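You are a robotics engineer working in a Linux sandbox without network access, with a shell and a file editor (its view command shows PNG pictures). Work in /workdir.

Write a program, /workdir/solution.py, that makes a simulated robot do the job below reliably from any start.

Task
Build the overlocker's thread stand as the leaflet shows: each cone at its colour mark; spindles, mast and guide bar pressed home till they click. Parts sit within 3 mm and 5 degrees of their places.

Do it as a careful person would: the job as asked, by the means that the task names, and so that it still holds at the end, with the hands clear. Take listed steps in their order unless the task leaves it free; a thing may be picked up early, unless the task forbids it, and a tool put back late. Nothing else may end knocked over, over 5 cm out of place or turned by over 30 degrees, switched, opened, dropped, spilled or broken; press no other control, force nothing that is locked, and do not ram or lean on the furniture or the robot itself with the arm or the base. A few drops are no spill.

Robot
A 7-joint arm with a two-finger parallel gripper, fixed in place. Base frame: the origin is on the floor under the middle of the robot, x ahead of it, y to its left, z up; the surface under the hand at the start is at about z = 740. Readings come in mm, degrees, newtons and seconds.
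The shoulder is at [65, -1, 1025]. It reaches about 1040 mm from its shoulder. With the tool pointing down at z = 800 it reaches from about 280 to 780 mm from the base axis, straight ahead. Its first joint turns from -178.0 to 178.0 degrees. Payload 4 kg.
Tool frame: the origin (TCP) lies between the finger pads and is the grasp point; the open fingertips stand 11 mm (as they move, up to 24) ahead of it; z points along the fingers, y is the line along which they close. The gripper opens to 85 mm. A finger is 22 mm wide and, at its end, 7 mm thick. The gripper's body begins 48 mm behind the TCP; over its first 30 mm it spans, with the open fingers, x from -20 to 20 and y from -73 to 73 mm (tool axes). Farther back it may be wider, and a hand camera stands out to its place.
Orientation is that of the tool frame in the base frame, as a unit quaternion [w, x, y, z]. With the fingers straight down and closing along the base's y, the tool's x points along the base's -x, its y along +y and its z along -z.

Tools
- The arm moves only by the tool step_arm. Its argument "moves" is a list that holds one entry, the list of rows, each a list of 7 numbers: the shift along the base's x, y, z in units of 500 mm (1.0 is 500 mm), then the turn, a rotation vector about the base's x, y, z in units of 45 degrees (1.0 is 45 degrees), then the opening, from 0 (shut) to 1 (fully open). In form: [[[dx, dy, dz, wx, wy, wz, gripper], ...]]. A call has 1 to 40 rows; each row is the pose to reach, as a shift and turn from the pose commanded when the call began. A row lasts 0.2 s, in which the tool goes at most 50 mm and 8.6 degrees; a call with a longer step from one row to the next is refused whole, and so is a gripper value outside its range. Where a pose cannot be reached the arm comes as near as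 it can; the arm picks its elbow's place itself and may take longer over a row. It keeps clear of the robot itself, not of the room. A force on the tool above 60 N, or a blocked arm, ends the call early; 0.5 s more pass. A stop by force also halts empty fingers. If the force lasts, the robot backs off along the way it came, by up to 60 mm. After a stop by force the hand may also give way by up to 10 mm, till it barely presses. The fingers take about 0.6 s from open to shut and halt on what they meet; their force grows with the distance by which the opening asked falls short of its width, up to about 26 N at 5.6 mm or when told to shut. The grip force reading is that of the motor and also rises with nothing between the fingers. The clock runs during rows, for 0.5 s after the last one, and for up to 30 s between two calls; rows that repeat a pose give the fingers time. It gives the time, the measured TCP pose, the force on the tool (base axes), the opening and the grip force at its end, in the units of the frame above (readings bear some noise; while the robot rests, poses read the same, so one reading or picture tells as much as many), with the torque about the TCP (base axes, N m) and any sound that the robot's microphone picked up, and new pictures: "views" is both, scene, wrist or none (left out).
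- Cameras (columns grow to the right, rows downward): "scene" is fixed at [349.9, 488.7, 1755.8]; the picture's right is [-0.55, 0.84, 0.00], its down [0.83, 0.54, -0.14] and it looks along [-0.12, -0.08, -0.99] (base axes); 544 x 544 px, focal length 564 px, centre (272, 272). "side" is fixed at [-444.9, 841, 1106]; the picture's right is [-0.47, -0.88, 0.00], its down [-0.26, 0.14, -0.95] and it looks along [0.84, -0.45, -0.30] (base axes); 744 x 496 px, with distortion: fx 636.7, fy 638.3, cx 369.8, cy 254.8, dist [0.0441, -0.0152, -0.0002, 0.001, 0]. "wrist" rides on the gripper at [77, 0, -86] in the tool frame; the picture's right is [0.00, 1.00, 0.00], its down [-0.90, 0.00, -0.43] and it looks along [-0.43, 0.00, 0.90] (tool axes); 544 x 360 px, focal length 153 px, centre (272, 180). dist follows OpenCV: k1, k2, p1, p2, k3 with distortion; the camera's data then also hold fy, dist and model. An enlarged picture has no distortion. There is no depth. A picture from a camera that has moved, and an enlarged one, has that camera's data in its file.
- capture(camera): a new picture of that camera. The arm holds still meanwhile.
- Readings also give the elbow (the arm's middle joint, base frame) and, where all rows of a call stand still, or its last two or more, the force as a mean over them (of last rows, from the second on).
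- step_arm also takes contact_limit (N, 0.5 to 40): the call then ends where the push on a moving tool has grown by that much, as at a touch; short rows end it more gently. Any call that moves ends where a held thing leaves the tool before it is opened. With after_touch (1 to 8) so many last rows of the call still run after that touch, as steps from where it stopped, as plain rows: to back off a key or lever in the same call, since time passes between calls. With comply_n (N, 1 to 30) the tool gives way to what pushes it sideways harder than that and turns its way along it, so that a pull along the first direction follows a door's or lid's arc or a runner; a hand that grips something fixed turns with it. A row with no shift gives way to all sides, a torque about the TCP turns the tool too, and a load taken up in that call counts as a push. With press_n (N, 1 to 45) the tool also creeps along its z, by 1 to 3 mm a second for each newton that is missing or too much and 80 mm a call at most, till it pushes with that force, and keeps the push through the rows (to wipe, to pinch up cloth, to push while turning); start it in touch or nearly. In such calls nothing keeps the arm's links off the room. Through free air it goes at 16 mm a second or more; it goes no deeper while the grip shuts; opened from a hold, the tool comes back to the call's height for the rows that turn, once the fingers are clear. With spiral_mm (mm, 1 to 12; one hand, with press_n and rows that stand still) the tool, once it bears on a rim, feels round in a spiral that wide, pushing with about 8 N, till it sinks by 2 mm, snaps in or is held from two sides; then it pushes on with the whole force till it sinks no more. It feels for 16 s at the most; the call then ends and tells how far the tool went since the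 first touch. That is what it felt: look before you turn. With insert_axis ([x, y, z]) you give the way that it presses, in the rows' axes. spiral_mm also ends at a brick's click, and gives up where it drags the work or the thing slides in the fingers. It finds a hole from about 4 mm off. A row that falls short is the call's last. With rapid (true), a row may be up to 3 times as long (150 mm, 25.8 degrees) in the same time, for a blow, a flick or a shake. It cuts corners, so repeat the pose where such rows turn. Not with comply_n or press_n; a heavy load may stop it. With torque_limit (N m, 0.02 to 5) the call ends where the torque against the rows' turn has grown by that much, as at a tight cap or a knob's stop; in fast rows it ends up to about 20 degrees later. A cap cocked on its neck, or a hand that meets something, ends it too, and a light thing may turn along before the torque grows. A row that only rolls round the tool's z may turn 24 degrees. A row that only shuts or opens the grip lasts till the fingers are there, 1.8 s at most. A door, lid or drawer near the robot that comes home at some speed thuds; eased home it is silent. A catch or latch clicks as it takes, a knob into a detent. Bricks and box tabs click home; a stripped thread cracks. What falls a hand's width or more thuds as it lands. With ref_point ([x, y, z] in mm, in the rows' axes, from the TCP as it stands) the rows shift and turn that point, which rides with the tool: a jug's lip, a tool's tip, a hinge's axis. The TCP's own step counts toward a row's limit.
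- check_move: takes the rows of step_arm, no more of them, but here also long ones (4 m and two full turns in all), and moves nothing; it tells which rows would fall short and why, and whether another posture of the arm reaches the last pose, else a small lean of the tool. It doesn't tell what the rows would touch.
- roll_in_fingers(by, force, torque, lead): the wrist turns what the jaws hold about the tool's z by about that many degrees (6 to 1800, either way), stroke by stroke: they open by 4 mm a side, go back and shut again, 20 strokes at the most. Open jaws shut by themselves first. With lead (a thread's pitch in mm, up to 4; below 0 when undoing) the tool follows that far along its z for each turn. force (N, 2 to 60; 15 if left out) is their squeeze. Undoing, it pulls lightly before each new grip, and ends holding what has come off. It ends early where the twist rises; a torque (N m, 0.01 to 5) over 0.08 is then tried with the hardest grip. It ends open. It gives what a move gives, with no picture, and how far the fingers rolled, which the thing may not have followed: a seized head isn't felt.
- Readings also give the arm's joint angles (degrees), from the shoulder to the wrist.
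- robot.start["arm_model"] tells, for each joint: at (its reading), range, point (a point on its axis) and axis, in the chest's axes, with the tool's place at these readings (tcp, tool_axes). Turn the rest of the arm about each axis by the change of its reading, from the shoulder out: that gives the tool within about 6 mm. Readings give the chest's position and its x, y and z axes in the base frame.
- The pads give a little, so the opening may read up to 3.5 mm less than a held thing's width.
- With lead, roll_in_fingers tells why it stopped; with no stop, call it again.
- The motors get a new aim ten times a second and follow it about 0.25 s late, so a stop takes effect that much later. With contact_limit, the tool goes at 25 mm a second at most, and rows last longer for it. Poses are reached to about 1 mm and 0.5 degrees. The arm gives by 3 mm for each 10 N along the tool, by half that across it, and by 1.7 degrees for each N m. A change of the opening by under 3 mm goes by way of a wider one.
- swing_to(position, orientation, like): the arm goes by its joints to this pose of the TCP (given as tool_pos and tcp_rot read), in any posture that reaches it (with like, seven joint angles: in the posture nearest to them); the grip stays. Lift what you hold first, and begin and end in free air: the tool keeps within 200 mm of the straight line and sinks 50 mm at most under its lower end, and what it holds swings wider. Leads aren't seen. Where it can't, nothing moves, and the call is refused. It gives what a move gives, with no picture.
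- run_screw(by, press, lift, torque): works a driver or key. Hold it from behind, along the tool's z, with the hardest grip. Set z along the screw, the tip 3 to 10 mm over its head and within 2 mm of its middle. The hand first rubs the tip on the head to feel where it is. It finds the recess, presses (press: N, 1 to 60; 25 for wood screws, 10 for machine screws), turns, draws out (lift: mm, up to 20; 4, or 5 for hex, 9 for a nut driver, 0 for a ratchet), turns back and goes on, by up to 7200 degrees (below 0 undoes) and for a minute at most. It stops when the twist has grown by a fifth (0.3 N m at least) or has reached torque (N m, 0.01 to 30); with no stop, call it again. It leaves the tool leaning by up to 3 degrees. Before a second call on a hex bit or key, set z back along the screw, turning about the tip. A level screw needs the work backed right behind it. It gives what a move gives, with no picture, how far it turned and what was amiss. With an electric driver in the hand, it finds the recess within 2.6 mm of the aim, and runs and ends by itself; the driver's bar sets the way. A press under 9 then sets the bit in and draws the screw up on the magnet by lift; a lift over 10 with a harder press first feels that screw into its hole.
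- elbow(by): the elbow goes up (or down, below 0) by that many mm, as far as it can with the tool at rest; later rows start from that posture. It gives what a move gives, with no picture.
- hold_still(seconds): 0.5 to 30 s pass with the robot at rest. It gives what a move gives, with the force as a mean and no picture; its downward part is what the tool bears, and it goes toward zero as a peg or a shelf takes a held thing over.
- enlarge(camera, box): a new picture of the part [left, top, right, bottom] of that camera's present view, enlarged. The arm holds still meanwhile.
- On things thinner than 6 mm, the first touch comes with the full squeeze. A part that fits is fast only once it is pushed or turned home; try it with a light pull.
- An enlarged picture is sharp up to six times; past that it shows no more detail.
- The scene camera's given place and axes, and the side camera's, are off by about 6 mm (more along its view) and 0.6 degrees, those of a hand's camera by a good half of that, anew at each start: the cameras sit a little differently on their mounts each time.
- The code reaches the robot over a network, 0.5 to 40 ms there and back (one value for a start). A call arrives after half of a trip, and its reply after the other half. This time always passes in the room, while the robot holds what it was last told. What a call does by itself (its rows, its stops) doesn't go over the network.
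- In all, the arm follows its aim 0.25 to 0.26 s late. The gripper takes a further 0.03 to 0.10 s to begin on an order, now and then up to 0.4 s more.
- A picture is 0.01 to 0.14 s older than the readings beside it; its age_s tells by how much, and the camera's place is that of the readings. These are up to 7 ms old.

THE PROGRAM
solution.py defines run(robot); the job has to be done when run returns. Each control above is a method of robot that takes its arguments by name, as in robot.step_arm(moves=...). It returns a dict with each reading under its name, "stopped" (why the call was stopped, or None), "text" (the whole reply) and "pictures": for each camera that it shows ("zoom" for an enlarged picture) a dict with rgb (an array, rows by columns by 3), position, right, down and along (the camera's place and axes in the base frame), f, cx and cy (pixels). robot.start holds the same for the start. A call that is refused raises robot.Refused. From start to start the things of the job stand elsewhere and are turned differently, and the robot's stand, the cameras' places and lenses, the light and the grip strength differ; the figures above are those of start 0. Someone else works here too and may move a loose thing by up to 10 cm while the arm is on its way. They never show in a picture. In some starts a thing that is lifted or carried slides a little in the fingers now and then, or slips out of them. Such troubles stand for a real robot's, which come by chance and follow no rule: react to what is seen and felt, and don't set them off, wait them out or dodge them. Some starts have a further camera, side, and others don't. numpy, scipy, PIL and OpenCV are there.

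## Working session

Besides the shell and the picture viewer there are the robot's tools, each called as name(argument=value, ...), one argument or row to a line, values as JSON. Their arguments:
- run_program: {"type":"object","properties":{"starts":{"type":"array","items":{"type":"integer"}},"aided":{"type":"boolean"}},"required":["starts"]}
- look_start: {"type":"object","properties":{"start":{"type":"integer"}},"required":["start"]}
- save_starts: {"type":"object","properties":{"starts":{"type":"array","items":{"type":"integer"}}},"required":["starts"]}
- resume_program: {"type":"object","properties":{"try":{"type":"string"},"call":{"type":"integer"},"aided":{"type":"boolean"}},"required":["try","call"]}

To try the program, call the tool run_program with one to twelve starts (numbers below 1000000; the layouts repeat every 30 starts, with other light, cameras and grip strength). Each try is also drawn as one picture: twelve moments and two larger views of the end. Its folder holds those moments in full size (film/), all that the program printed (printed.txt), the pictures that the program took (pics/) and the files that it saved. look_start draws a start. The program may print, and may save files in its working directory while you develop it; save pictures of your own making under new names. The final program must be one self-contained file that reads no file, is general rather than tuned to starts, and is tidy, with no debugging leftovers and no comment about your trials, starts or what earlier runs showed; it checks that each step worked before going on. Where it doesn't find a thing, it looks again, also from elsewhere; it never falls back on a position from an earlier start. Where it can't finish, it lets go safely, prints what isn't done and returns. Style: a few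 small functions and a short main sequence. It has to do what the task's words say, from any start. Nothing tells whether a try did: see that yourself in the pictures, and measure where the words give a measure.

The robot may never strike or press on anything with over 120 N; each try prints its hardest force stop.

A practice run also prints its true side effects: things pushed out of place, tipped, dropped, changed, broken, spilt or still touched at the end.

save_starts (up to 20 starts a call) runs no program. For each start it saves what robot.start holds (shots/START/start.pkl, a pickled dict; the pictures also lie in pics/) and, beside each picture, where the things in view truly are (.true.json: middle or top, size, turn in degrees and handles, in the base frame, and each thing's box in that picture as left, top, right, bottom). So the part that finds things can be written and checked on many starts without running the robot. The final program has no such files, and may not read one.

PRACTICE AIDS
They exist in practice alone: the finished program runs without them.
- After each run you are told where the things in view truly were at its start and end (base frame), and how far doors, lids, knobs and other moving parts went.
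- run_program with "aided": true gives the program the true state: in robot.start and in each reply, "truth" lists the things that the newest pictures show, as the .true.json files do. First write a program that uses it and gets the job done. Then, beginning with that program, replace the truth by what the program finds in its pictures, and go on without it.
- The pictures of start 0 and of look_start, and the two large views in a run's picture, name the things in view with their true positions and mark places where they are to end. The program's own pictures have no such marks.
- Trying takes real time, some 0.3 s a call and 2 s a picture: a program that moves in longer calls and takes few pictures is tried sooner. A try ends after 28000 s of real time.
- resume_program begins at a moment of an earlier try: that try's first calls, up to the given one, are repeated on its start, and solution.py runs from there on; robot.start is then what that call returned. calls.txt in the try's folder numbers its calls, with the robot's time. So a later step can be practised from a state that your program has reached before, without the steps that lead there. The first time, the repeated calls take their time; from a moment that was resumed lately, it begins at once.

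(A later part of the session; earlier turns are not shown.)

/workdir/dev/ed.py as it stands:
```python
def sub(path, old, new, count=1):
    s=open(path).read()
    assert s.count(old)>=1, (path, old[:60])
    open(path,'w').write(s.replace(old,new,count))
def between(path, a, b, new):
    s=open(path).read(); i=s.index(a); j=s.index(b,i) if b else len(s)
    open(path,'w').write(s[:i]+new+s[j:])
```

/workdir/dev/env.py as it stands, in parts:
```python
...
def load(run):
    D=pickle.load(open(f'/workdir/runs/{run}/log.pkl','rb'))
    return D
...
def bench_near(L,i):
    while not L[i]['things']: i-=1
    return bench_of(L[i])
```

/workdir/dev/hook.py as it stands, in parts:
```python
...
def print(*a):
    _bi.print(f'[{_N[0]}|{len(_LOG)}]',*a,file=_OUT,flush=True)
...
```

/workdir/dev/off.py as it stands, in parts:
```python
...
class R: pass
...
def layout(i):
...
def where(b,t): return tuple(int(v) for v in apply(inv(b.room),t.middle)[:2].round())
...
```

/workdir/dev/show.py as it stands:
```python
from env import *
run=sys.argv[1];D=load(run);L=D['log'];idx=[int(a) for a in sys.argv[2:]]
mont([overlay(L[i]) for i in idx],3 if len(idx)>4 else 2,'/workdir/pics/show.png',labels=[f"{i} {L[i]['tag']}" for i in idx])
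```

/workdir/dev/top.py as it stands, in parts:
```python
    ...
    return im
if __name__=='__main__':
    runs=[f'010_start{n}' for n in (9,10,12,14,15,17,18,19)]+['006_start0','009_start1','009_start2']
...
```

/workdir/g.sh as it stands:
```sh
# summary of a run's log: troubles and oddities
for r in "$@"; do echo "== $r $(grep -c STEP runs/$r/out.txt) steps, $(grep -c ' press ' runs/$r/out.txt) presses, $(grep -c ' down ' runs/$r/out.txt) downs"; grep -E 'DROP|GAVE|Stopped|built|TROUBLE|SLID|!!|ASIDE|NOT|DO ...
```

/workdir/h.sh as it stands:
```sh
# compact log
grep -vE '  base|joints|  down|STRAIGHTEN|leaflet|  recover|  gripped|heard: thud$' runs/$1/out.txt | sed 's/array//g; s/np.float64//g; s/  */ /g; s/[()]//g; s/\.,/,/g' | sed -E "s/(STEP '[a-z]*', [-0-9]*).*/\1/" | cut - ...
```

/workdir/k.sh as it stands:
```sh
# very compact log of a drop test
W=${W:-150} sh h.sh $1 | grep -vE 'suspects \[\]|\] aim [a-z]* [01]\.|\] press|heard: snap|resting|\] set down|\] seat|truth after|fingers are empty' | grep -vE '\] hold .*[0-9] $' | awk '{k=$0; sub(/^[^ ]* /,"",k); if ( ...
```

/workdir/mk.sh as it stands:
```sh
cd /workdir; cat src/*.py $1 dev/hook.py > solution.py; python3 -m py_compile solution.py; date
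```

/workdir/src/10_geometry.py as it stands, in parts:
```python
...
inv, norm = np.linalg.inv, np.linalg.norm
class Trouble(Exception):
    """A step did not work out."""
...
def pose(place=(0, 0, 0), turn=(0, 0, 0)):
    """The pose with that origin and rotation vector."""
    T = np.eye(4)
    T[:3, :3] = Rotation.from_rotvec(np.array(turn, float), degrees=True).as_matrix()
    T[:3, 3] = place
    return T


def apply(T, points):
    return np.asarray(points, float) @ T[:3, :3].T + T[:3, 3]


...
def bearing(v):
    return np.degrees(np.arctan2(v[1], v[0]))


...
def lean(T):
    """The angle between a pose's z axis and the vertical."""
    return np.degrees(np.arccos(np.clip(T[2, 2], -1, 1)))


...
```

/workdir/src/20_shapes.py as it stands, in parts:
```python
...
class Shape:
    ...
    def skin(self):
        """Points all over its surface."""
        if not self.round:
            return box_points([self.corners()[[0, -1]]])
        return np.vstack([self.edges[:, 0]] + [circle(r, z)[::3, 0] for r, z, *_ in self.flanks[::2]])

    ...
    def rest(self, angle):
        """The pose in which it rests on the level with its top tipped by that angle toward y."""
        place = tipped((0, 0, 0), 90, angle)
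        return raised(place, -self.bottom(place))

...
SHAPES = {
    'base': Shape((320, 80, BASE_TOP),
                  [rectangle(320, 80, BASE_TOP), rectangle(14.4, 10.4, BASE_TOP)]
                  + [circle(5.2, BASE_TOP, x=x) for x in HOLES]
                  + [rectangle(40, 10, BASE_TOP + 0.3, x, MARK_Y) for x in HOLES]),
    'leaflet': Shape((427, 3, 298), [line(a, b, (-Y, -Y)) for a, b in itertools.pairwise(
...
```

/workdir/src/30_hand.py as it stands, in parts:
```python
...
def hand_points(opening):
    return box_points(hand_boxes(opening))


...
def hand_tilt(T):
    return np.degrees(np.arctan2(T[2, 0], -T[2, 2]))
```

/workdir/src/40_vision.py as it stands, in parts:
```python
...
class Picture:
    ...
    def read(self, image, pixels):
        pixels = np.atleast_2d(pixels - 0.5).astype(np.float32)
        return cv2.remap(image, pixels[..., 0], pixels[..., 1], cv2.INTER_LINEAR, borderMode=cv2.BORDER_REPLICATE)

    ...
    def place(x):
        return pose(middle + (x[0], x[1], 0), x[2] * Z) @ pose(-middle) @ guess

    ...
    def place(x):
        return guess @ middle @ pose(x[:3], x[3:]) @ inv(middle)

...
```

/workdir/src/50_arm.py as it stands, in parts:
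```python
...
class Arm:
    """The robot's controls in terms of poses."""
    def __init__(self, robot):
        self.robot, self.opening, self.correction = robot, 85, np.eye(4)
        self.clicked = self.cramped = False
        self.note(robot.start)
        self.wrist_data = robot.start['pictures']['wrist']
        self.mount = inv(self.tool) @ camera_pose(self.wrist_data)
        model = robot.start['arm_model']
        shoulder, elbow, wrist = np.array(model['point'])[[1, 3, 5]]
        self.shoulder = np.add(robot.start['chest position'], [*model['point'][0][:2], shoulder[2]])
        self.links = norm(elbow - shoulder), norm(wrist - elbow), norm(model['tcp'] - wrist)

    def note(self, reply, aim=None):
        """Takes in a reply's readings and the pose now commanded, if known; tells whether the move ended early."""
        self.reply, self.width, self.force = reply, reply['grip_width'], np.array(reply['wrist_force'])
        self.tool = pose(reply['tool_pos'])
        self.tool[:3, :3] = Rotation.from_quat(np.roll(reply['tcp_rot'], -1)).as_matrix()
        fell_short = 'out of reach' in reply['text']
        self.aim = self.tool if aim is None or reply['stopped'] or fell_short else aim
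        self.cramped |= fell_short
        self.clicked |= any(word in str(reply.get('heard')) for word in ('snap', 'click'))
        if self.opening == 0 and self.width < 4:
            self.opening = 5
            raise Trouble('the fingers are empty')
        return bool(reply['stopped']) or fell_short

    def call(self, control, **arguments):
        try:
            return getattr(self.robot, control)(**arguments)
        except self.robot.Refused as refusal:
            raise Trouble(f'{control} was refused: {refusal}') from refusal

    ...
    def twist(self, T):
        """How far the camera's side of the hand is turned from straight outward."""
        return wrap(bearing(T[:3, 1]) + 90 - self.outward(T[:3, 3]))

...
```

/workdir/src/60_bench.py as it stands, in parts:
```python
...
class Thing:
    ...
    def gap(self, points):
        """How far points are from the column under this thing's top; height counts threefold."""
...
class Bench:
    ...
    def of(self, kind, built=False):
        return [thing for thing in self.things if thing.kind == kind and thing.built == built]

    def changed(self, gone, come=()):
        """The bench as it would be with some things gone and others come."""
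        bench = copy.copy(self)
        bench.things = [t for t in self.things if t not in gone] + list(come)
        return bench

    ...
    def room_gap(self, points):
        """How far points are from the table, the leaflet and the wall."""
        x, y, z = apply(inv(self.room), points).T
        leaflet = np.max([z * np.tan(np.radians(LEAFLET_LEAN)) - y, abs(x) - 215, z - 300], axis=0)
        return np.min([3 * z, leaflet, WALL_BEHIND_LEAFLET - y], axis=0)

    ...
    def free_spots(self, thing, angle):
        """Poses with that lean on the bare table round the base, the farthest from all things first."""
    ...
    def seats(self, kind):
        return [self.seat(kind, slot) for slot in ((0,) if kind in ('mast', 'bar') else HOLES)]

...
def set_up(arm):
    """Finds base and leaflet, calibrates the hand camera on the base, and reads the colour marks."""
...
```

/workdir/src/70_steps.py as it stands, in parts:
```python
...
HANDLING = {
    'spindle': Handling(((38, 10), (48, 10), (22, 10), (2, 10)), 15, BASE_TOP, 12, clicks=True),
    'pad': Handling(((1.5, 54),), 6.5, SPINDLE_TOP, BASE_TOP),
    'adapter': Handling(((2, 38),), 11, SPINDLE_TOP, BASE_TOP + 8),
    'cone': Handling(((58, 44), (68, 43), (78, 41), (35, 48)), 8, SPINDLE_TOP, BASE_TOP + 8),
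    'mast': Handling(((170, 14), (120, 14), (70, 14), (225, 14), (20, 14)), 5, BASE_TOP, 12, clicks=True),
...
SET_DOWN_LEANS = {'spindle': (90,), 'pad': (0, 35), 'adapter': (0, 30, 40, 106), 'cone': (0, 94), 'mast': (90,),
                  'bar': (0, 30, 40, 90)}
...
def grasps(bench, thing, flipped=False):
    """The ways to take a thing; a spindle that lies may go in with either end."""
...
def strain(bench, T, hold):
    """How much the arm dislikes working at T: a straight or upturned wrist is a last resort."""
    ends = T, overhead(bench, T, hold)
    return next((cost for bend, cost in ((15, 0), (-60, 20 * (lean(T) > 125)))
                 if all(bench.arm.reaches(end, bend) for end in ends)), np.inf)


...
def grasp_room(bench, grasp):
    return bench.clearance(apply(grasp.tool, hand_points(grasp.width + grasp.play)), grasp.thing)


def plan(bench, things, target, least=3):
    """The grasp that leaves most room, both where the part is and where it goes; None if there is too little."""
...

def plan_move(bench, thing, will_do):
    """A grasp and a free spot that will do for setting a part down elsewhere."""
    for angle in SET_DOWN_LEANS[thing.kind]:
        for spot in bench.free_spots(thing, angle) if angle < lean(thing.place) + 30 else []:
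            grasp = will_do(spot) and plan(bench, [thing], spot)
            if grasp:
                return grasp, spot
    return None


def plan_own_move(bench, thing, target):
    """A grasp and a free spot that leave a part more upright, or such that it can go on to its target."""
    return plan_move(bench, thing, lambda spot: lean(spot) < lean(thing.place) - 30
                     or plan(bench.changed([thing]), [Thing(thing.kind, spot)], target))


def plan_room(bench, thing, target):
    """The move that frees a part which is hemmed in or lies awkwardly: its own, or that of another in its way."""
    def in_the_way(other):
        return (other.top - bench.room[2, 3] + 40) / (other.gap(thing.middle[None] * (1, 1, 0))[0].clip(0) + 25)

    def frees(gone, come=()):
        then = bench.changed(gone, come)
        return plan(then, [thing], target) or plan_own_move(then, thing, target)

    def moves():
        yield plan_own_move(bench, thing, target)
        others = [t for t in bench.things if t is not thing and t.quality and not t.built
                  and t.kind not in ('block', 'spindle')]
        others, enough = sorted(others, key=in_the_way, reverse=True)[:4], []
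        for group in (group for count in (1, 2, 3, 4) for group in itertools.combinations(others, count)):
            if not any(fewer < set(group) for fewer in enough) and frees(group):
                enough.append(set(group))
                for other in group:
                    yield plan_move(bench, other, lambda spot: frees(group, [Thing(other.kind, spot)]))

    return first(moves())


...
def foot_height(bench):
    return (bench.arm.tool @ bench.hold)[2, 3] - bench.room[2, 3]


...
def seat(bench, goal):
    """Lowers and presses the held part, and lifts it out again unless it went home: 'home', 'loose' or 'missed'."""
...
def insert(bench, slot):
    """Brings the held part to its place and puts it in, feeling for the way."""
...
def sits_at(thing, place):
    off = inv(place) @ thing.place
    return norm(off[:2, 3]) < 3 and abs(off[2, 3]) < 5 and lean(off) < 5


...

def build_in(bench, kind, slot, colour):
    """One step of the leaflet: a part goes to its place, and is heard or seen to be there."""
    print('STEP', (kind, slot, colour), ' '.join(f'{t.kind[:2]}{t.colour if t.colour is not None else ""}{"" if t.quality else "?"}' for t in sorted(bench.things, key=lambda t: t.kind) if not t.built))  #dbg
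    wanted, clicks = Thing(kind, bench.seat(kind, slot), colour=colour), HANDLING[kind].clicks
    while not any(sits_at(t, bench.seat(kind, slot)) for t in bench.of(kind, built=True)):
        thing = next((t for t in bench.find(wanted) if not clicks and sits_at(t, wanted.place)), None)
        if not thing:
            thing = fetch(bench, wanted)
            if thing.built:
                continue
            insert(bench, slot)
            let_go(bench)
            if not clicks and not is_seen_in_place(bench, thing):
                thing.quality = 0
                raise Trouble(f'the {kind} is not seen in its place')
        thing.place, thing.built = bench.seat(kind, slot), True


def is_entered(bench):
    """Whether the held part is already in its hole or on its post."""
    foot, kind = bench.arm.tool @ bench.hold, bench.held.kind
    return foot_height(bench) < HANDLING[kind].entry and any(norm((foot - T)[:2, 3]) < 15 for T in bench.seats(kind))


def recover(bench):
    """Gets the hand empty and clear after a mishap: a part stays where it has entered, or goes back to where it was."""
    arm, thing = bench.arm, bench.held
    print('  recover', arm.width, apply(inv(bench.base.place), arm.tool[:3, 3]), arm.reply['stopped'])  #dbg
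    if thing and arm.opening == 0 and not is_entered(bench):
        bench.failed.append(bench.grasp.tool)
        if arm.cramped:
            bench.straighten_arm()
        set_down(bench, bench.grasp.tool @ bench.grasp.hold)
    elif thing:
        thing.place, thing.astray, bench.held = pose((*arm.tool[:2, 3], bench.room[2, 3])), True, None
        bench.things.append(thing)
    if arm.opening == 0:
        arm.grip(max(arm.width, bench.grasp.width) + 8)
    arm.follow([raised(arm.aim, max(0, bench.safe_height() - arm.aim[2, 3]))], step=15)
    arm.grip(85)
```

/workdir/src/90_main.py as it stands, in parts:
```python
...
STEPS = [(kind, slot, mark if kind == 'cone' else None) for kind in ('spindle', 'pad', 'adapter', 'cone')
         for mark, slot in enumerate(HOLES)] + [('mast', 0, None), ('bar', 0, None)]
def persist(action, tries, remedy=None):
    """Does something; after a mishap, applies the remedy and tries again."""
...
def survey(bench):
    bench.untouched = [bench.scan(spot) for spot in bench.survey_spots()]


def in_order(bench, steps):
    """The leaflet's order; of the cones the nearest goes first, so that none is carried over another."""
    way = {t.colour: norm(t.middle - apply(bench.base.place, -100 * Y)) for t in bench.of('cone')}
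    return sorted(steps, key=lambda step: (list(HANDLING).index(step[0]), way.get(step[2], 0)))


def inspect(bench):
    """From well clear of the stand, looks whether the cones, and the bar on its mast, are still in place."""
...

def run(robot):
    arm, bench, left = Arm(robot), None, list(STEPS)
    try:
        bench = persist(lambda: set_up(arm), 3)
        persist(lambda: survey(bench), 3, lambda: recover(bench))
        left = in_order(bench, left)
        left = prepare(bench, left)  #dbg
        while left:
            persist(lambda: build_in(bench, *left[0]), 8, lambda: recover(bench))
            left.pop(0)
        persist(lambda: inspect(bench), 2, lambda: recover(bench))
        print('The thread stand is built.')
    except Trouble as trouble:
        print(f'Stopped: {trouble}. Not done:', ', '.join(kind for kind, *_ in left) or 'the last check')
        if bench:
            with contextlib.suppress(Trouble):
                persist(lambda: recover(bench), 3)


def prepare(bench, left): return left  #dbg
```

```bash
cd /workdir && python3 - <<'E'
import sys; sys.path.insert(0,'dev')
from ed import *
f='src/50_arm.py'
sub(f,"self.clicked = self.cramped = False","self.clicked = self.popped = self.cramped = False")
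sub(f,"""        if self.opening == 0 and self.width < 4:
""","""        if 'pop' in str(reply.get('heard')):
            self.popped = True
            raise Trouble('a part was pulled out again')
        if self.opening == 0 and self.width < 4:
""")
f='src/70_steps.py'
sub(f,"""    if thing and arm.opening == 0 and not is_entered(bench):
""","""    for post in bench.of('spindle', built=True) + bench.of('mast', built=True):
        if arm.popped and norm((post.place - arm.tool)[:2, 3]) < 35:
            post.built, post.quality, post.astray = False, 0, True
    arm.popped = False
    if thing and arm.opening == 0 and not is_entered(bench):
""")
sub(f,"""    while not any(sits_at(t, bench.seat(kind, slot)) for t in bench.of(kind, built=True)):
""","""    while not is_done(bench, kind, slot):
""")
sub(f,"""def build_in(bench""",'''def is_done(bench, kind, slot):
    return any(sits_at(t, bench.seat(kind, slot)) for t in bench.of(kind, built=True))


def build_in(bench''')
f='src/90_main.py'
between(f,"def run(robot):","def prepare",'''def undone(bench, steps):
    return [step for step in steps if not (bench and is_done(bench, *step[:2]))]


def build(bench, steps):
    for step in undone(bench, steps):
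        build_in(bench, *step)


def run(robot):
    arm, bench = Arm(robot), None
    try:
        bench = persist(lambda: set_up(arm), 3)
        persist(lambda: survey(bench), 3, lambda: recover(bench))
        steps = in_order(bench, STEPS)
        steps = prepare(bench, steps)  #dbg
        for count in range(1, len(steps) + 1):
            persist(lambda: build(bench, steps[:count]), 8, lambda: recover(bench))
        persist(lambda: inspect(bench), 2, lambda: recover(bench))
        print('The thread stand is built.')
    except Trouble as trouble:
        if bench:
            with contextlib.suppress(Trouble):
                persist(lambda: recover(bench), 3)
        left = ', '.join(kind for kind, *_ in undone(bench, STEPS))
        print(f'Stopped: {trouble}. Not done:', left or 'the last check')


''')
E
cat > dev/e13.py <<'E'
# slips while a part goes down its post: the fingers open for a moment in mid-way and shut again
LIMIT=1100
def prepare(b,left):
    arm=b.arm;rng=np.random.default_rng(int(abs(b.base.place[0,3])*10)+1);armed=[0];call=arm.call
    def dropping(control,**k):
        if control=='step_arm' and armed[0] and b.held and len(k['moves'][0])>7:
            rows=k['moves'][0];wide=min(1,(arm.width+6)/85)
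            if armed[0]=='down' and k.get('contact_limit')==4:
                r=int(rng.integers(5,11));armed[0]=0
                rep=call(control,**dict(k,moves=[rows[:r]]))
                rep=dict(call(control,moves=[[[0,0,0,0,0,0,wide]]+[[0]*7]*6],views='wrist'));rep['stopped']='emulated'
                print('DROP down',b.held.kind,r,len(rows),apply(inv(b.base.place),rep['tool_pos']),rep['grip_width']);return rep
            if armed[0]=='early' and 'contact_limit' not in k and foot_height(b)>15:
                r=int(rng.integers(1,len(rows)//2));armed[0]=0
                k['moves']=[rows[:r]+[[*row[:6],wide] for row in rows[r:r+3]]]
                call(control,**k);rep=dict(call(control,moves=[[[0,0,0,0,0,0,wide]]*2+[[0]*7]*6],views='wrist'));rep['stopped']='emulated'
                print('DROP early',b.held.kind,r,len(rows),apply(inv(b.base.place),rep['tool_pos']),rep['grip_width']);return rep
        return call(control,**k)
    arm.call=dropping
    for i,step in enumerate(left):
        armed[0]=DROPS.get(i,0)
        persist(lambda:build(b,left[:i+1]),8,lambda:recover(b))
    return []
DROPS={1:'down',5:'down',7:'early',9:'down',11:'early',13:'down',15:'early',16:'down',17:'down'}
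E
sh mk.sh dev/e13.py
```

```text
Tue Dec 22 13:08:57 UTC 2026
```

run_program(
  starts=[18,20,2,6],
  aided=true,
)

```text
start 18: the program ran to its end; ended at 1021 s after 522 calls; force stops 0; side effects: none; picture: runs/036_start18/film.png
truly, at the start (base frame, mm): thread stand base middle [724.0, 156.0, 752.0], turned -92.0 degrees; felt pad middle [502.0, 370.0, 744.0], turned 157.0 degrees; cone adapter middle [634.0, 294.0, 757.0], turned 90.0 degrees; yellow thread cone middle [633.0, -141.0, 794.0], turned 44.0 degrees; felt pad middle [824.0, 429.0, 744.0], turned 115.0 degrees; cone adapter middle [625.0, 149.0, 757.0], turned 75.0 degrees; red thread cone middle [669.0, 468.0, 794.0], turned 98.0 degrees; felt pad middle [509.0, 502.0, 744.0], turned 142.0 degrees; cone adapter middle [630.0, -12.0, 757.0], turned 117.0 degrees; black thread cone middle [643.0, 372.0, 794.0], turned 81.0 degrees; felt pad middle [599.0, 448.0, 744.0], turned -91.0 degrees; cone adapter middle [813.0, -185.0, 757.0], turned 75.0 degrees; white thread cone middle [703.0, -63.0, 794.0], turned -91.0 degrees; spindle middle [526.0, -61.0, 781.0], turned 90.0 degrees; spindle middle [574.0, -61.0, 781.0], turned 90.0 degrees; spindle middle [526.0, -109.0, 781.0], turned 90.0 degrees
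truly, at the end (base frame, mm): thread stand base middle [724.0, 156.0, 752.0], turned -92.0 degrees; felt pad middle [727.0, 206.0, 768.0], turned 142.0 degrees; cone adapter middle [655.0, 61.0, 756.0], turned 5.0 degrees; yellow thread cone middle [633.0, -141.0, 794.0], turned 44.0 degrees; felt pad middle [719.0, 32.0, 768.0], turned 113.0 degrees; cone adapter middle [722.0, 107.0, 789.0], turned 32.0 degrees; red thread cone middle [506.0, 421.0, 794.0], turned 61.0 degrees; felt pad middle [730.0, 280.0, 768.0], turned 77.0 degrees; cone adapter middle [729.0, 281.0, 789.0], turned 116.0 degrees; black thread cone middle [609.0, 232.0, 794.0], turned 48.0 degrees; felt pad middle [722.0, 107.0, 768.0], turned -103.0 degrees; cone adapter middle [726.0, 206.0, 789.0], turned 86.0 degrees; white thread cone middle [703.0, -63.0, 794.0], turned -91.0 degrees; spindle middle [729.0, 280.0, 789.0], turned 96.0 degrees; spindle middle [726.0, 206.0, 789.0], turned 101.0 degrees; spindle middle [722.0, 106.0, 789.0], turned 101.0 degrees

start 20: the program ran to its end; ended at 1023 s after 651 calls; force stops 0; side effects: none; picture: runs/036_start20/film.png
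truly, at the start (base frame, mm): thread stand base middle [350.0, 512.0, 752.0], turned -45.0 degrees; felt pad middle [12.0, 608.0, 744.0], turned -32.0 degrees; cone adapter middle [224.0, 507.0, 757.0], turned 143.0 degrees; yellow thread cone middle [465.0, 311.0, 794.0], turned 109.0 degrees; felt pad middle [358.0, 359.0, 744.0], turned 65.0 degrees; cone adapter middle [162.0, 582.0, 757.0], turned 24.0 degrees; red thread cone middle [135.0, 719.0, 794.0], turned 64.0 degrees; felt pad middle [100.0, 644.0, 744.0], turned 134.0 degrees; cone adapter middle [315.0, 426.0, 757.0], turned 129.0 degrees; black thread cone middle [199.0, 667.0, 794.0], turned 132.0 degrees; felt pad middle [40.0, 517.0, 744.0], turned 31.0 degrees; cone adapter middle [319.0, 237.0, 757.0], turned 78.0 degrees; white thread cone middle [520.0, 370.0, 794.0], turned 135.0 degrees; spindle middle [380.0, 223.0, 781.0], turned 135.0 degrees; spindle middle [414.0, 257.0, 781.0], turned 135.0 degrees; spindle middle [414.0, 189.0, 781.0], turned 135.0 degrees
truly, at the end (base frame, mm): thread stand base middle [350.0, 512.0, 752.0], turned -45.0 degrees; felt pad middle [262.0, 600.0, 768.0], turned -36.0 degrees; cone adapter middle [262.0, 600.0, 789.0], turned 116.0 degrees; yellow thread cone middle [263.0, 599.0, 826.0], turned 117.0 degrees; felt pad middle [438.0, 425.0, 768.0], turned -24.0 degrees; cone adapter middle [316.0, 547.0, 789.0], turned -14.0 degrees; red thread cone middle [316.0, 547.0, 826.0], turned 40.0 degrees; felt pad middle [314.0, 547.0, 768.0], turned 121.0 degrees; cone adapter middle [385.0, 477.0, 789.0], turned 116.0 degrees; black thread cone middle [384.0, 477.0, 826.0], turned 83.0 degrees; felt pad middle [385.0, 477.0, 768.0], turned -16.0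 degrees; cone adapter middle [438.0, 424.0, 789.0], turned 144.0 degrees; white thread cone middle [438.0, 423.0, 826.0], turned 162.0 degrees; spindle middle [263.0, 600.0, 789.0], turned 146.0 degrees; spindle middle [315.0, 547.0, 789.0], turned 146.0 degrees; spindle middle [386.0, 477.0, 789.0], turned 151.0 degrees

start 2: the program ran to its end; ended at 1324 s after 775 calls; force stops 0; side effects: none; picture: runs/036_start2/film.png
truly, at the start (base frame, mm): thread stand base middle [716.0, 153.0, 752.0], turned -94.0 degrees; felt pad middle [517.0, 464.0, 744.0], turned 99.0 degrees; cone adapter middle [629.0, 312.0, 757.0], turned 79.0 degrees; yellow thread cone middle [677.0, -138.0, 794.0], turned 101.0 degrees; felt pad middle [819.0, 432.0, 744.0], turned -160.0 degrees; cone adapter middle [611.0, 217.0, 757.0], turned 75.0 degrees; red thread cone middle [704.0, 455.0, 794.0], turned 123.0 degrees; felt pad middle [596.0, 404.0, 744.0], turned 89.0 degrees; cone adapter middle [630.0, -51.0, 757.0], turned -65.0 degrees; black thread cone middle [676.0, 376.0, 794.0], turned 90.0 degrees; felt pad middle [505.0, 373.0, 744.0], turned 16.0 degrees; cone adapter middle [596.0, 130.0, 757.0], turned -82.0 degrees; white thread cone middle [747.0, -84.0, 794.0], turned 91.0 degrees; spindle middle [526.0, -61.0, 781.0], turned 90.0 degrees; spindle middle [574.0, -61.0, 781.0], turned 90.0 degrees; spindle middle [526.0, -109.0, 781.0], turned 90.0 degrees
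truly, at the end (base frame, mm): thread stand base middle [716.0, 153.0, 752.0], turned -94.0 degrees; felt pad middle [725.0, 276.0, 768.0], turned 35.0 degrees; cone adapter middle [709.0, 28.0, 789.0], turned 47.0 degrees; yellow thread cone middle [724.0, 277.0, 826.0], turned 108.0 degrees; felt pad middle [709.0, 29.0, 768.0], turned -132.0 degrees; cone adapter middle [713.0, 103.0, 789.0], turned 50.0 degrees; red thread cone middle [719.0, 204.0, 826.0], turned 52.0 degrees; felt pad middle [719.0, 203.0, 768.0], turned 78.0 degrees; cone adapter middle [724.0, 277.0, 789.0], turned -64.0 degrees; black thread cone middle [713.0, 103.0, 826.0], turned 55.0 degrees; felt pad middle [714.0, 103.0, 768.0], turned -44.0 degrees; cone adapter middle [719.0, 203.0, 789.0], turned -104.0 degrees; white thread cone middle [708.0, 29.0, 826.0], turned 111.0 degrees; spindle middle [725.0, 276.0, 789.0], turned 94.0 degrees; spindle middle [720.0, 203.0, 789.0], turned 92.0 degrees; spindle middle [713.0, 103.0, 789.0], turned 99.0 degrees

start 6: the program ran to its end; ended at 1087 s after 684 calls; force stops 0; side effects: none; picture: runs/036_start6/film.png
truly, at the start (base frame, mm): thread stand base middle [292.0, 509.0, 752.0], turned -44.0 degrees; felt pad middle [-30.0, 606.0, 744.0], turned -144.0 degrees; cone adapter middle [156.0, 522.0, 757.0], turned 139.0 degrees; yellow thread cone middle [442.0, 273.0, 794.0], turned 133.0 degrees; felt pad middle [22.0, 482.0, 744.0], turned 137.0 degrees; cone adapter middle [284.0, 373.0, 757.0], turned 170.0 degrees; red thread cone middle [23.0, 683.0, 794.0], turned 19.0 degrees; felt pad middle [139.0, 773.0, 744.0], turned -57.0 degrees; cone adapter middle [563.0, 389.0, 757.0], turned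 89.0 degrees; black thread cone middle [113.0, 650.0, 794.0], turned 142.0 degrees; felt pad middle [75.0, 574.0, 744.0], turned -115.0 degrees; cone adapter middle [331.0, 108.0, 757.0], turned -22.0 degrees; white thread cone middle [446.0, 370.0, 794.0], turned 133.0 degrees; spindle middle [309.0, 223.0, 781.0], turned 135.0 degrees; spindle middle [343.0, 257.0, 781.0], turned 135.0 degrees; spindle middle [343.0, 189.0, 781.0], turned 135.0 degrees
truly, at the end (base frame, mm): thread stand base middle [292.0, 509.0, 752.0], turned -44.0 degrees; felt pad middle [256.0, 544.0, 768.0], turned -168.0 degrees; cone adapter middle [204.0, 595.0, 789.0], turned 105.0 degrees; yellow thread cone middle [203.0, 595.0, 826.0], turned 143.0 degrees; felt pad middle [327.0, 475.0, 768.0], turned 31.0 degrees; cone adapter middle [256.0, 544.0, 789.0], turned 150.0 degrees; red thread cone middle [257.0, 542.0, 826.0], turned -144.0 degrees; felt pad middle [381.0, 423.0, 768.0], turned -103.0 degrees; cone adapter middle [381.0, 423.0, 789.0], turned 174.0 degrees; black thread cone middle [327.0, 474.0, 826.0], turned 87.0 degrees; felt pad middle [202.0, 595.0, 768.0], turned 171.0 degrees; cone adapter middle [328.0, 473.0, 789.0], turned 91.0 degrees; white thread cone middle [381.0, 424.0, 826.0], turned 135.0 degrees; spindle middle [328.0, 474.0, 789.0], turned -162.0 degrees; spindle middle [203.0, 595.0, 789.0], turned 153.0 degrees; spindle middle [381.0, 422.0, 789.0], turned 147.0 degrees
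```

```bash
cd /workdir; for s in 20 2 6; do N=60 sh g.sh 036_start$s | grep -v recover | cut -c1-130; done; sh k.sh 036_start18 | sed -n '/DROP early adapter/,$p' | head -24
```

```text
== 036_start20 25 steps, 6 presses, 25 downs
[80|21] DROP down spindle 6 18 [-49.61 -1.92 84.49] 9.5
[188|42] DROP down pad 6 28 [-47.49 -3.99 105.69] 9.8
[188|42] TROUBLE the pad is not firmly in the fingers
[242|55] !! step_arm heard: thud
[243|55] DROP early pad 4 11 [121.69 -41.64 165.19] 0.0
[243|55] TROUBLE the fingers are empty
[331|76] DROP down adapter 10 26 [-49.75 -4.48 97.09] 9.4
[331|76] TROUBLE the adapter is not firmly in the fingers
[383|88] DROP early adapter 1 21 [ 168.07 -131.75 73.99] 0.0
[383|88] TROUBLE the fingers are empty
[473|109] DROP down cone 8 26 [ 50.43 -4.97 162.09] 23.8
[473|109] TROUBLE the cone is not firmly in the fingers
[528|121] DROP early cone 7 19 [-129.73 -86.58 145.09] 0.0
[528|121] TROUBLE the fingers are empty
[575|133] !! step_arm stopped in row 7: the held thing left the tool; the commanded pose is now the measured one
[575|133] TROUBLE the fingers are empty
[613|142] DROP down mast 9 18 [ -0.52 -22.29 195.59] 14.1
[640|147] DROP down bar 5 18 [ -0.77 -3.94 296.69] 31.7
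[651|152] The thread stand is built.
== 036_start2 25 steps, 3 presses, 25 downs
[85|21] DROP down spindle 10 18 [-48.64 -3.47 77.4 ] 9.9
[196|42] DROP down pad 7 28 [-47.05 -2.71 105.1 ] 10.0
[196|42] TROUBLE the pad is not firmly in the fingers
[238|52] ASIDE cone 1 [-251.77 -225.51 0. ] 0 -120
[255|54] DROP early cone 1 16 [-288.51 -72.3 215.5 ] 0.1
[255|54] TROUBLE the fingers are empty
[263|56] !! step_arm stopped in row 2: the arm was blocked (hand on something outside); the commanded pose is now the measured one
[264|56] TROUBLE the fingers met something beside the pad
[280|60] ASIDE cone 1 [-251.77 -225.51 0. ] 0 -120
[295|64] hold [-2.02 -1.08 2.1 ] [-0.69 0.51 -0.26] 0.75 0.86 44.5 SLID
[383|81] DROP down adapter 5 26 [-49.24 -3.78 110.7 ] 0.0
[383|81] TROUBLE the fingers are empty
[441|93] DROP early adapter 6 17 [ 32.53 -102.4 56.6 ] 0.0
[441|93] TROUBLE the fingers are empty
[530|115] DROP down cone 8 26 [126.8 -4.61 161.1 ] 24.9
[530|115] TROUBLE the cone is not firmly in the fingers
[630|142] DROP early cone 1 16 [-256.18 -144.07 107.2 ] 0.2
[630|142] TROUBLE the fingers are empty
[644|146] ASIDE cone 1 [-255.29 -170.62 26.56] 94 -86
[733|164] DROP down mast 10 18 [ 0.79 -22.98 193.5 ] 14.0
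[764|169] DROP down bar 10 18 [ 0.77 -4.65 289.8 ] 32.1
[775|174] The thread stand is built.
== 036_start6 25 steps, 4 presses, 26 downs
[75|21] DROP down spindle 8 18 [-49.03 -1.77 81.53] 9.2
[185|42] DROP down pad 6 28 [-48.48 -2.57 111.83] 0.2
[185|42] TROUBLE the fingers are empty
[237|54] DROP early pad 10 26 [-156.28 -57.96 165.73] 0.0
[237|54] TROUBLE the fingers are empty
[326|75] DROP down adapter 9 26 [-48.91 -0.1 100.83] 9.5
[326|75] TROUBLE the adapter is not firmly in the fingers
[380|87] DROP early adapter 11 28 [216.39 -64.7 160.23] 0.0
[380|87] TROUBLE the fingers are empty
[398|94] ASIDE adapter None [-303.31 -213.07 9.5 ] 30 89
[512|119] DROP down cone 6 26 [ 49.03 -3.33 163.63] 23.2
[512|119] TROUBLE the cone is not firmly in the fingers
[565|131] DROP early cone 3 19 [-223.94 -78.31 108.73] 38.7
[565|131] TROUBLE the arm was stopped on its way
[568|133] hold [ 4.41 -0.1 -0.27] [-0.22 -0.24 -0.06] 0.14 0.2 38.7 SLID
[581|135] TROUBLE the cone is no longer where it was
[619|145] !! elbow out of reach, approached as far as the arm can: row 1
[643|150] DROP down mast 6 18 [ 0.29 -22.69 200.93] 14.0
[672|155] DROP down bar 9 18 [ 0.72 -1.33 292.33] 32.1
[683|160] The thread stand is built.
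[492|102] DROP early adapter 6 17 [ -5.87 -101 160] 0.0
[498|103] suspects [[ 97, -64, 15.], 105, 0.8]
[508|106] examine [ 96 -65 15] 105 -4 0.85 True
[508|106] TROUBLE the hand has no room to take the adapter
[510|106] TROUBLE the hand has no room to take the adapter
[512|106] TROUBLE the hand has no room to take the adapter
[514|106] TROUBLE the hand has no room to take the adapter
[516|106] TROUBLE the hand has no room to take the adapter
[518|106] TROUBLE the hand has no room to take the adapter
[520|106] TROUBLE the hand has no room to take the adapter
[522|106] Stopped: the hand has no room to take the adapter. Not done: adapter, cone, cone, cone, cone, mast, bar
```

```bash
cd /workdir && grep -E '^\[2(3[89]|[4-9][0-9])\|' runs/036_start2/out.txt | sed 's/  */ /g; s/array//g' | cut -c1-260; sh k.sh 036_start18 | sed -n '/STEP .pad., 124/,/DROP early adapter/p' | head -40
```

```text
[238|52] seat [-0.17 0.67 -0.34] 0.5 0.84
[238|52] STEP ('pad', 124, None) ad ad ad ad ba bl co2 co0 co1 co3 ma pa
[238|52] ASIDE cone 1 [-251.77 -225.51 0. ] 0 -120
[238|52] STRAIGHTEN [29.4, 53.5, 32.7, 74.4, -25.5, 45.0, -14.5]
[240|52] pick cone [-299.26 -34.44 54. ] tilt 20 twist 0 w 44 14 room 17
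[244|54] aim cone 0.93 [0.06 0.13 0. ]
[252|54] gripped 44.8 [-0.2 1. -0.5] 21.1 [40.5, 64.2, 16.7, 44.4, -19.0, 53.4, 8.4]
[255|54] DROP early cone 1 16 [-288.51 -72.3 215.5 ] 0.1
[255|54] TROUBLE the fingers are empty
[255|54] recover 0.1 [-288.51 -72.3 215.5 ] emulated
[257|54] truth after cone [('ead cone', ([294., -19., 54.]), 0), ('ead cone', ([-299., -37., 54.]), 0), ('ead cone', ([-219., -56., 54.]), 0), ('ead cone', ([235., 47., 54.]), 0)]
[257|54] STEP ('pad', 124, None) ad ad ad ad ba bl co2 co0 co3 co1? ma pa
[257|54] pick pad [-284.08 81.23 4. ] tilt 40 twist -35 w 54 14 room 1
[261|56] aim pad 1.04 [0.19 0.34 0. ]
[263|56] !! step_arm stopped in row 2: the arm was blocked (hand on something outside); the commanded pose is now the measured one
[264|56] TROUBLE the fingers met something beside the pad
[264|56] recover 68.4 [-288.51 81.77 56.4 ] stopped in row 1: the force on the tool changed by as much as was asked; the commanded pose now lies on the row's line, as far along as the tool got
[266|56] STEP ('pad', 124, None) ad ad ad ad ba bl co2 co0 co3 co1? ma pa?
[266|56] STRAIGHTEN [41.9, 75.1, 38.6, 13.4, -12.9, 64.1, -43.3]
[270|57] suspects [(([-284., 81., 4.]), 8, 0.87), (([-130., 60., 49.]), 79, 0.44)]
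[270|57] STRAIGHTEN [50.9, 56.1, 33.3, 38.5, -13.7, 69.3, -33.4]
[274|58] STRAIGHTEN [54.0, 70.5, 40.1, 28.9, -12.5, 68.7, -56.7]
[280|60] examine [-284.44 81.6 4.26] 0.7 107 0.98 True
[280|60] resting 0.97 1.0 [-284.49 81.73 4. ] 0.6
[280|60] ASIDE cone 1 [-251.77 -225.51 0. ] 0 -120
[280|60] pick cone [-299.38 -37.15 54. ] tilt 20 twist 0 w 44 14 room 15
[283|62] aim cone 0.95 [-0.16 0.38 0. ]
[291|62] gripped 44.5 [0.3 0.4 0.5] 20.8 [41.2, 63.4, 17.8, 46.3, -20.3, 52.1, 9.3]
[295|64] hold [-2.02 -1.08 2.1 ] [-0.69 0.51 -0.26] 0.75 0.86 44.5 SLID
[299|64] set down cone -2.5707299311170573
[253|55] STEP 'pad', 124
[255|55] pick pad [-276 90 4. ] tilt 40 twist -33 w 54 7 room 4
[270|57] DROP early pad 8 22 [-168 -70 165] 0.1
[276|58] suspects [[-259, -67, 14.], 26, 0.81, [-132, 39, 50.], 75, 0.45, [-161, 9, 28.], 80, 0.45]
[288|61] examine [-258 -65 12] 21 -39 0.88 True
[288|61] ASIDE cone 1 [-254 -226 -0. ] 0 -51
[290|61] pick cone [-309 -67 54. ] tilt 15 twist 0 w 44 14 room 32
[312|64] pick pad [-258 -65 12] tilt 5 twist -122 w 54 14 room 4
[316|66] aim pad 0 [0. 0. 0.]
[316|66] TROUBLE the pad is no longer where it was
[322|67] suspects [[-259, -65, 7.], 1, 0.73, [-165, -18, 38.], 75, 0.44, [-238, -63, 27.], 79, 0.4]
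[334|70] examine [-258 -65 3.57] 1.7 -85 0.89 True
[334|70] ASIDE cone 2 [ -70 -117 -0. ] 0 -51
[336|70] pick cone [-211 -88 54. ] tilt 15 twist 0 w 44 14 room 61
[358|73] pick pad [-258 -65 4. ] tilt 15 twist 0 w 54 14 room 16
[385|79] STEP 'adapter', -124
[385|79] pick adapter [171 -88 17. ] tilt 15 twist 0 w 38 14 room 13
[412|85] STEP 'adapter', -50
[414|85] pick adapter [336 101 17. ] tilt 15 twist 0 w 38 14 room 10
[438|90] DROP down adapter 5 26 [-50 -3.56 111] 0.0
[442|91] suspects [[-50, -1, 33.], 178, 0.74]
[452|94] examine [-49 -0.51 49] 0.2 42 0.79 True
[452|94] STEP 'adapter', 50
[452|94] pick adapter [ 10 -98 17. ] tilt 15 twist 30 w 38 14 room 13
[479|100] STEP 'adapter', 124
[479|100] pick adapter [-135 -93 17. ] tilt 15 twist -90 w 38 14 room 10
[492|102] DROP early adapter 6 17 [ -5.87 -101 160] 0.0
```

```bash
cd /workdir/dev && cat > t30.py <<'E'
from off import *
D=load('036_start18');L=D['log'];b=bench_near(L,len(L)-1);r=R();r.start=D['start'];b.arm=Arm(r);B=b.base.place
b.things=[t for t in b.things if t.kind!='adapter' or t.built]
sh=SHAPES['adapter'];T=pose(turn=-94*Z)@sh.rest(105);T[:3,3]+=np.array([96.5,-65.5,15.5])-apply(T,17*Z)
a=Thing('adapter',B@T,astray=True);b.things.append(a)
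print([(t.kind,apply(inv(B),t.middle).round().tolist(),round(t.quality,2)) for t in b.things if not t.built])
target=b.seat('adapter',124)
for g in grasps(b,a):
    pts=apply(g.tool,hand_points(g.width+g.play));w=min((t for t in b.things if t is not a),key=lambda t:t.gap(pts).min())
    print(g.width,g.play,round(hand_tilt(g.tool)),round(b.arm.twist(g.tool)),strain(b,g.tool,g.hold),round(b.room_gap(pts).min(),1),w.kind,round(w.gap(pts).min(),1))
E
python3 t30.py | head -70;  python3 show.py 036_start18 102 104
```

```text
[('cone', [-256.0, -227.0, 54.0], 1), ('cone', [301.0, -79.0, 54.0], np.float64(0.95)), ('cone', [-72.0, -118.0, 54.0], np.float64(0.92)), ('block', [247.0, -165.0, 11.0], np.float64(0.89)), ('cone', [220.0, -13.0, 54.0], np.float64(0.78)), ('bar', [-5.0, -165.0, 10.0], np.float64(0.77)), ('mast', [18.0, -229.0, 5.0], np.float64(0.84)), ('adapter', [97.0, -66.0, 16.0], 1)]
38 14 -30 -102 0 25.5 base -14.4
38 7 -30 -102 0 22.6 base -11.0
38 14 -20 -102 0 26.0 base -14.5
38 7 -20 -102 0 22.8 base -11.4
38 14 0 -102 0 26.4 base -15.2
38 7 0 -102 0 23.0 base -11.7
38 14 15 -103 0 26.2 base -15.2
38 7 15 -103 0 22.9 base -11.7
38 14 30 -103 0 25.5 adapter -15.9
38 7 30 -103 0 22.6 adapter -17.0
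38 14 -30 77 0 25.5 adapter -15.9
38 7 -30 77 0 22.6 adapter -17.0
38 14 -20 77 0 26.0 base -15.2
38 7 -20 77 0 22.8 base -11.7
38 14 0 78 0 26.4 base -15.2
38 7 0 78 0 23.0 base -11.7
38 14 15 78 0 26.2 base -14.8
38 7 15 78 0 22.9 base -11.7
38 14 30 78 0 25.5 base -14.4
38 7 30 78 0 22.6 base -11.0
34.0 14 -25 168 inf 2.0 base 7.7
34.0 7 -25 168 inf 1.7 base 7.5
34.0 14 -25 168 inf -9.7 base 16.3
34.0 7 -25 168 inf -9.9 base 16.0
34.0 14 -10 168 inf 5.1 base 5.8
34.0 7 -10 168 inf 4.6 base 5.8
34.0 14 -10 168 inf 0.3 base 15.1
34.0 7 -10 168 inf -0.2 base 15.1
34.0 14 -2 168 inf 6.7 base 5.2
34.0 7 -2 168 inf 6.2 base 5.4
34.0 14 -2 168 inf 5.8 base 14.7
34.0 7 -2 168 inf 5.2 base 14.9
34.0 14 2 168 inf 6.7 spindle 16.6
34.0 7 2 168 inf 6.2 spindle 16.6
34.0 14 2 168 inf 5.8 base 9.8
34.0 7 2 168 inf 5.2 base 10.1
34.0 14 10 168 inf 5.1 spindle -1.9
34.0 7 10 168 inf 4.6 spindle -1.9
34.0 14 10 168 inf 0.3 spindle -2.2
34.0 7 10 168 inf -0.2 spindle -2.2
34.0 14 25 168 inf 2.0 spindle -3.3
34.0 7 25 168 inf 1.7 spindle -3.3
34.0 14 25 168 inf -9.7 base -6.6
34.0 7 25 168 inf -9.9 base -6.3
34.0 14 -25 -12 inf 2.0 base 4.5
34.0 7 -25 -12 inf 1.7 base 4.3
34.0 14 -25 -12 inf -9.7 base -6.6
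34.0 7 -25 -12 inf -9.9 base -6.3
34.0 14 -10 -12 0 5.1 spindle 4.5
34.0 7 -10 -12 0 4.6 spindle 4.5
34.0 14 -10 -12 0 0.3 base 8.7
34.0 7 -10 -12 0 -0.2 base 8.9
34.0 14 -2 -12 0 6.7 base 19.3
34.0 7 -2 -12 0 6.2 base 19.6
34.0 14 -2 -12 0 5.8 base 9.8
34.0 7 -2 -12 0 5.2 base 10.1
34.0 14 2 -12 0 6.7 base 5.2
34.0 7 2 -12 0 6.2 base 5.4
34.0 14 2 -12 0 5.8 base 14.7
34.0 7 2 -12 0 5.2 base 14.9
34.0 14 10 -12 0 5.1 base 5.8
34.0 7 10 -12 0 4.6 base 5.8
34.0 14 10 -12 0 0.3 base 15.1
34.0 7 10 -12 0 -0.2 base 15.1
34.0 14 25 -12 20 2.0 base 7.7
34.0 7 25 -12 20 1.7 base 7.5
34.0 14 25 -12 20 -9.7 base 16.3
34.0 7 25 -12 20 -9.9 base 16.0
```

View /workdir/pics/show.png

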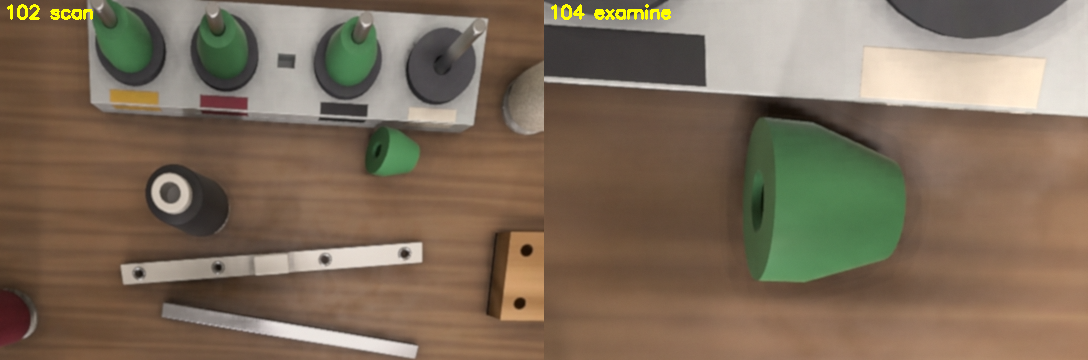

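```bash
cd /workdir/dev && python3 - <<'E'
s=open('t30.py').read()
s=s[:s.index('for g in grasps')]+'''
t0=time.time();m=plan_own_move(b,a,target);print(m and (m[0].width,round(hand_tilt(m[0].tool)),apply(inv(B),m[1][:3,3]),lean(m[1])),time.time()-t0)
for spot in b.free_spots(a,106):
    t=Thing('adapter',spot);c=b.changed([a],[t]);t0=time.time();m=plan_own_move(c,t,target)
    print(apply(inv(B),t.middle).round(),round(bearing((inv(B)@spot)[:3,2])),'carry',bool(plan(b,[a],spot)),'direct',bool(plan(c,[t],target)),'right',m and round(lean(m[1])),round(time.time()-t0,1))
'''
open('t31.py','w').write(s)
E
python3 t31.py | tail -n +2
```

```text
None 2.7138473987579346
[-297.  -89.   17.] -87 carry True direct False right None 2.4
[-279.   -8.   17.] -87 carry True direct False right 30 0.4
[-297.  -89.   17.] -177 carry True direct False right None 1.9
[-279.   -8.   17.] -177 carry False direct False right None 1.6
[-296. -109.   17.] 3 carry True direct False right 30 0.6
[-301.   -9.   17.] 3 carry True direct False right None 1.9
[-297.  -89.   17.] 93 carry True direct False right None 1.8
[-279.   -8.   17.] 93 carry False direct False right None 1.8
[-210. -104.   17.] 3 carry True direct False right None 3.0
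[-210. -104.   17.] 93 carry True direct False right None 2.2
[-210. -104.   17.] -177 carry False direct False right None 2.3
[-209. -124.   17.] -87 carry True direct False right 30 1.0
[-215.   -4.   17.] 3 carry False direct False right None 2.1
[ 26. -92.  17.] -177 carry False direct False right None 3.0
[ 26. -92.  17.] 93 carry True direct False right 30 1.1
[ 26. -92.  17.] -87 carry True direct False right None 3.6
```

```bash
cd /workdir && python3 - <<'E'
import sys; sys.path.insert(0,'dev')
from ed import *
f='src/70_steps.py'
between(f,"def plan_move(","def plan_room(",'''def plan_move(bench, thing, will_do):
    """A grasp and a free spot that will do for setting a part down elsewhere."""
    if any(strain(bench, g.tool, g.hold) < np.inf and grasp_room(bench, g) > 3 for g in grasps(bench, thing)):
        for angle in SET_DOWN_LEANS[thing.kind]:
            for spot in bench.free_spots(thing, angle) if angle < lean(thing.place) + 30 else []:
                grasp = plan(bench, [thing], spot)
                if grasp and will_do(spot):
                    return grasp, spot
    return None


def plan_own_move(bench, thing, target):
    """A grasp and a free spot that leave a part more upright, or such that it can be righted or go to its target."""
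    def is_righted(spot):
        return lean(spot) < lean(thing.place) - 30

    def leads_on(spot):
        then, moved = bench.changed([thing]), Thing(thing.kind, spot)
        return plan(then, [moved], target) or lean(spot) > 45 and plan_move(then, moved, is_righted)

    return plan_move(bench, thing, lambda spot: is_righted(spot) or leads_on(spot))


''')
E
cd dev; cat > t32.py <<'E'
from off import *
# random resting poses of a fallen part; can the planner get it home?
seed=int(sys.argv[1]);kinds=sys.argv[2].split(',');end=time.time()+float(sys.argv[3]);n=0
def case(k):
    rng=np.random.default_rng(k);kind=kinds[k%len(kinds)];i=int(rng.integers(24));b=layout(i)
    order=list(HANDLING);m=int(rng.integers(4)) if kind not in('mast','bar') else 0
    for kk in order[:order.index(kind)+1]:
        ts=b.of(kk);rng.shuffle(ts)
        for j,t in enumerate(ts):
            if kk!=kind or j<m: t.place,t.built=b.seats(kk)[j],True
    t=b.of(kind)[0];b.things.remove(t);sh=t.shape;ang={'spindle':90,'adapter':106,'cone':94,'mast':90,'pad':0,'bar':0}[kind]
    def free(T):
        p=apply(T,sh.skin());q=apply(inv(b.room),p)
        return min(o.gap(p).min() for o in b.things)>0 and b.room_gap(p+3*Z).min()>0 and q[:,0].min()>-370 and q[:,0].max()<370 and q[:,1].min()>-350
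    while True:
        T=b.room@pose((rng.uniform(-300,300),rng.uniform(-260,-20),0),rng.uniform(0,360)*Z)@sh.rest(ang)
        if free(T): break
    # rolls on till it meets something
    d=rng.choice([-1,1]);rad={'adapter':74,'cone':390}.get(kind,1e5)
    for _ in range(int(rng.uniform(0,60)) if kind in('spindle','adapter','cone') else 0):
        c=apply(T,rad*Z)*(1,1,0);N=pose(c,d*np.degrees(2/rad)*Z)@pose(-c)@T
        if not free(N): break
        T=N
    t.place,t.astray=T,True;b.things.append(t);return i,b,t,b.seats(kind)[m]
def solve(b,t,target):
    notes=[]
    for _ in range(6):
        g=plan(b,[t],target);move=None if g else plan_room(b,t,target)
        if not move: break
        a,spot=move;notes.append(f'{a.thing.kind[:3]}{lean(spot):.0f}')
        a.thing.place=spot if lean(spot)>45 else pose((*spot[:2,3],740),bearing(spot[:3,0])*Z)
    return bool(g or plan(b,[t],target,least=0)),notes
if __name__=='__main__':
  stat={}
  for k in itertools.count(seed):
    if time.time()>end: break
    i,b,t,target=case(k);w=where(b,t);az=round(bearing((inv(b.room)@t.place)[:3,2 if lean(t.place)>45 else 0]));t0=time.time();ok,notes=solve(b,t,target)
    stat.setdefault(t.kind,[]).append(ok)
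    if not ok or len(notes)>3 or time.time()-t0>40: print(k,'L',i,t.kind,w,az,'ok' if ok else 'FAIL',notes,round(time.time()-t0),flush=True)
  print({k:(sum(v),len(v)) for k,v in stat.items()})
E
export OMP_NUM_THREADS=1 OPENBLAS_NUM_THREADS=1; (timeout 570 python3 t32.py 0 adapter,cone 400 > o1.txt 2>&1 & timeout 570 python3 t32.py 1000 spindle,pad 400 > o2.txt 2>&1; wait); cat o1.txt o2.txt
```

```text
1 L 11 cone (69, -139) 9 FAIL [] 3
3 L 19 cone (103, -125) 6 FAIL [] 6
4 L 17 adapter (-168, -100) -38 FAIL [] 4
6 L 10 adapter (-267, -39) 96 ok ['con0', 'con0', 'ada106', 'ada40'] 16
10 L 18 adapter (-276, -85) 102 ok ['con0', 'con0', 'ada106', 'ada30'] 15
13 L 21 cone (-240, 11) 94 FAIL [] 0
24 L 9 adapter (117, -137) 49 FAIL [] 5
27 L 0 cone (-65, -151) -3 FAIL [] 4
29 L 22 cone (179, -58) 84 FAIL [] 2
54 L 7 adapter (-243, 5) 24 FAIL [] 1
61 L 10 cone (-328, 32) 70 FAIL [] 1
69 L 1 cone (-251, -17) 1 FAIL [] 0
79 L 2 cone (-340, 6) 102 FAIL [] 0
86 L 22 adapter (-39, -140) 132 FAIL [] 4
93 L 22 cone (-242, 30) 96 FAIL [] 0
109 L 13 cone (-252, -128) 47 FAIL [] 0
119 L 10 cone (-234, -73) -1 FAIL [] 0
120 L 7 adapter (78, -134) 141 FAIL [] 3
122 L 20 adapter (182, -233) 67 FAIL [] 3
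136 L 23 adapter (176, -119) 153 FAIL [] 4
146 L 21 adapter (-266, -51) -159 ok ['con0', 'con0', 'ada106', 'ada30'] 17
148 L 2 adapter (196, -18) 138 FAIL [] 2
152 L 16 adapter (234, -181) -156 FAIL [] 5
155 L 2 cone (-78, -138) 161 FAIL [] 5
158 L 10 adapter (306, -214) 38 FAIL [] 3
167 L 18 cone (123, -132) 174 FAIL [] 7
179 L 23 cone (211, -99) 82 FAIL [] 1
187 L 13 cone (-304, -167) -131 FAIL [] 1
190 L 7 adapter (-215, -64) 102 FAIL [] 1
200 L 0 adapter (25, -146) 130 FAIL [] 4
203 L 7 cone (-233, -104) -24 FAIL [] 1
{'adapter': (96, 108), 'cone': (92, 108)}
1060 L 2 spindle (-121, -116) -176 FAIL [] 10
1064 L 19 spindle (57, -111) 172 FAIL [] 12
1068 L 1 spindle (179, -35) 67 FAIL [] 5
1122 L 18 spindle (-181, -47) 88 FAIL [] 5
1140 L 20 spindle (275, 42) 21 FAIL [] 4
1154 L 3 spindle (-117, -26) 174 FAIL [] 8
1156 L 6 spindle (85, -123) -169 FAIL [] 10
1166 L 1 spindle (-310, -38) 127 FAIL ['con0'] 53
1214 L 8 spindle (-238, -101) 165 ok ['con0'] 78
1233 L 5 pad (-179, -30) 158 FAIL [] 30
{'spindle': (113, 121), 'pad': (120, 121)}
```

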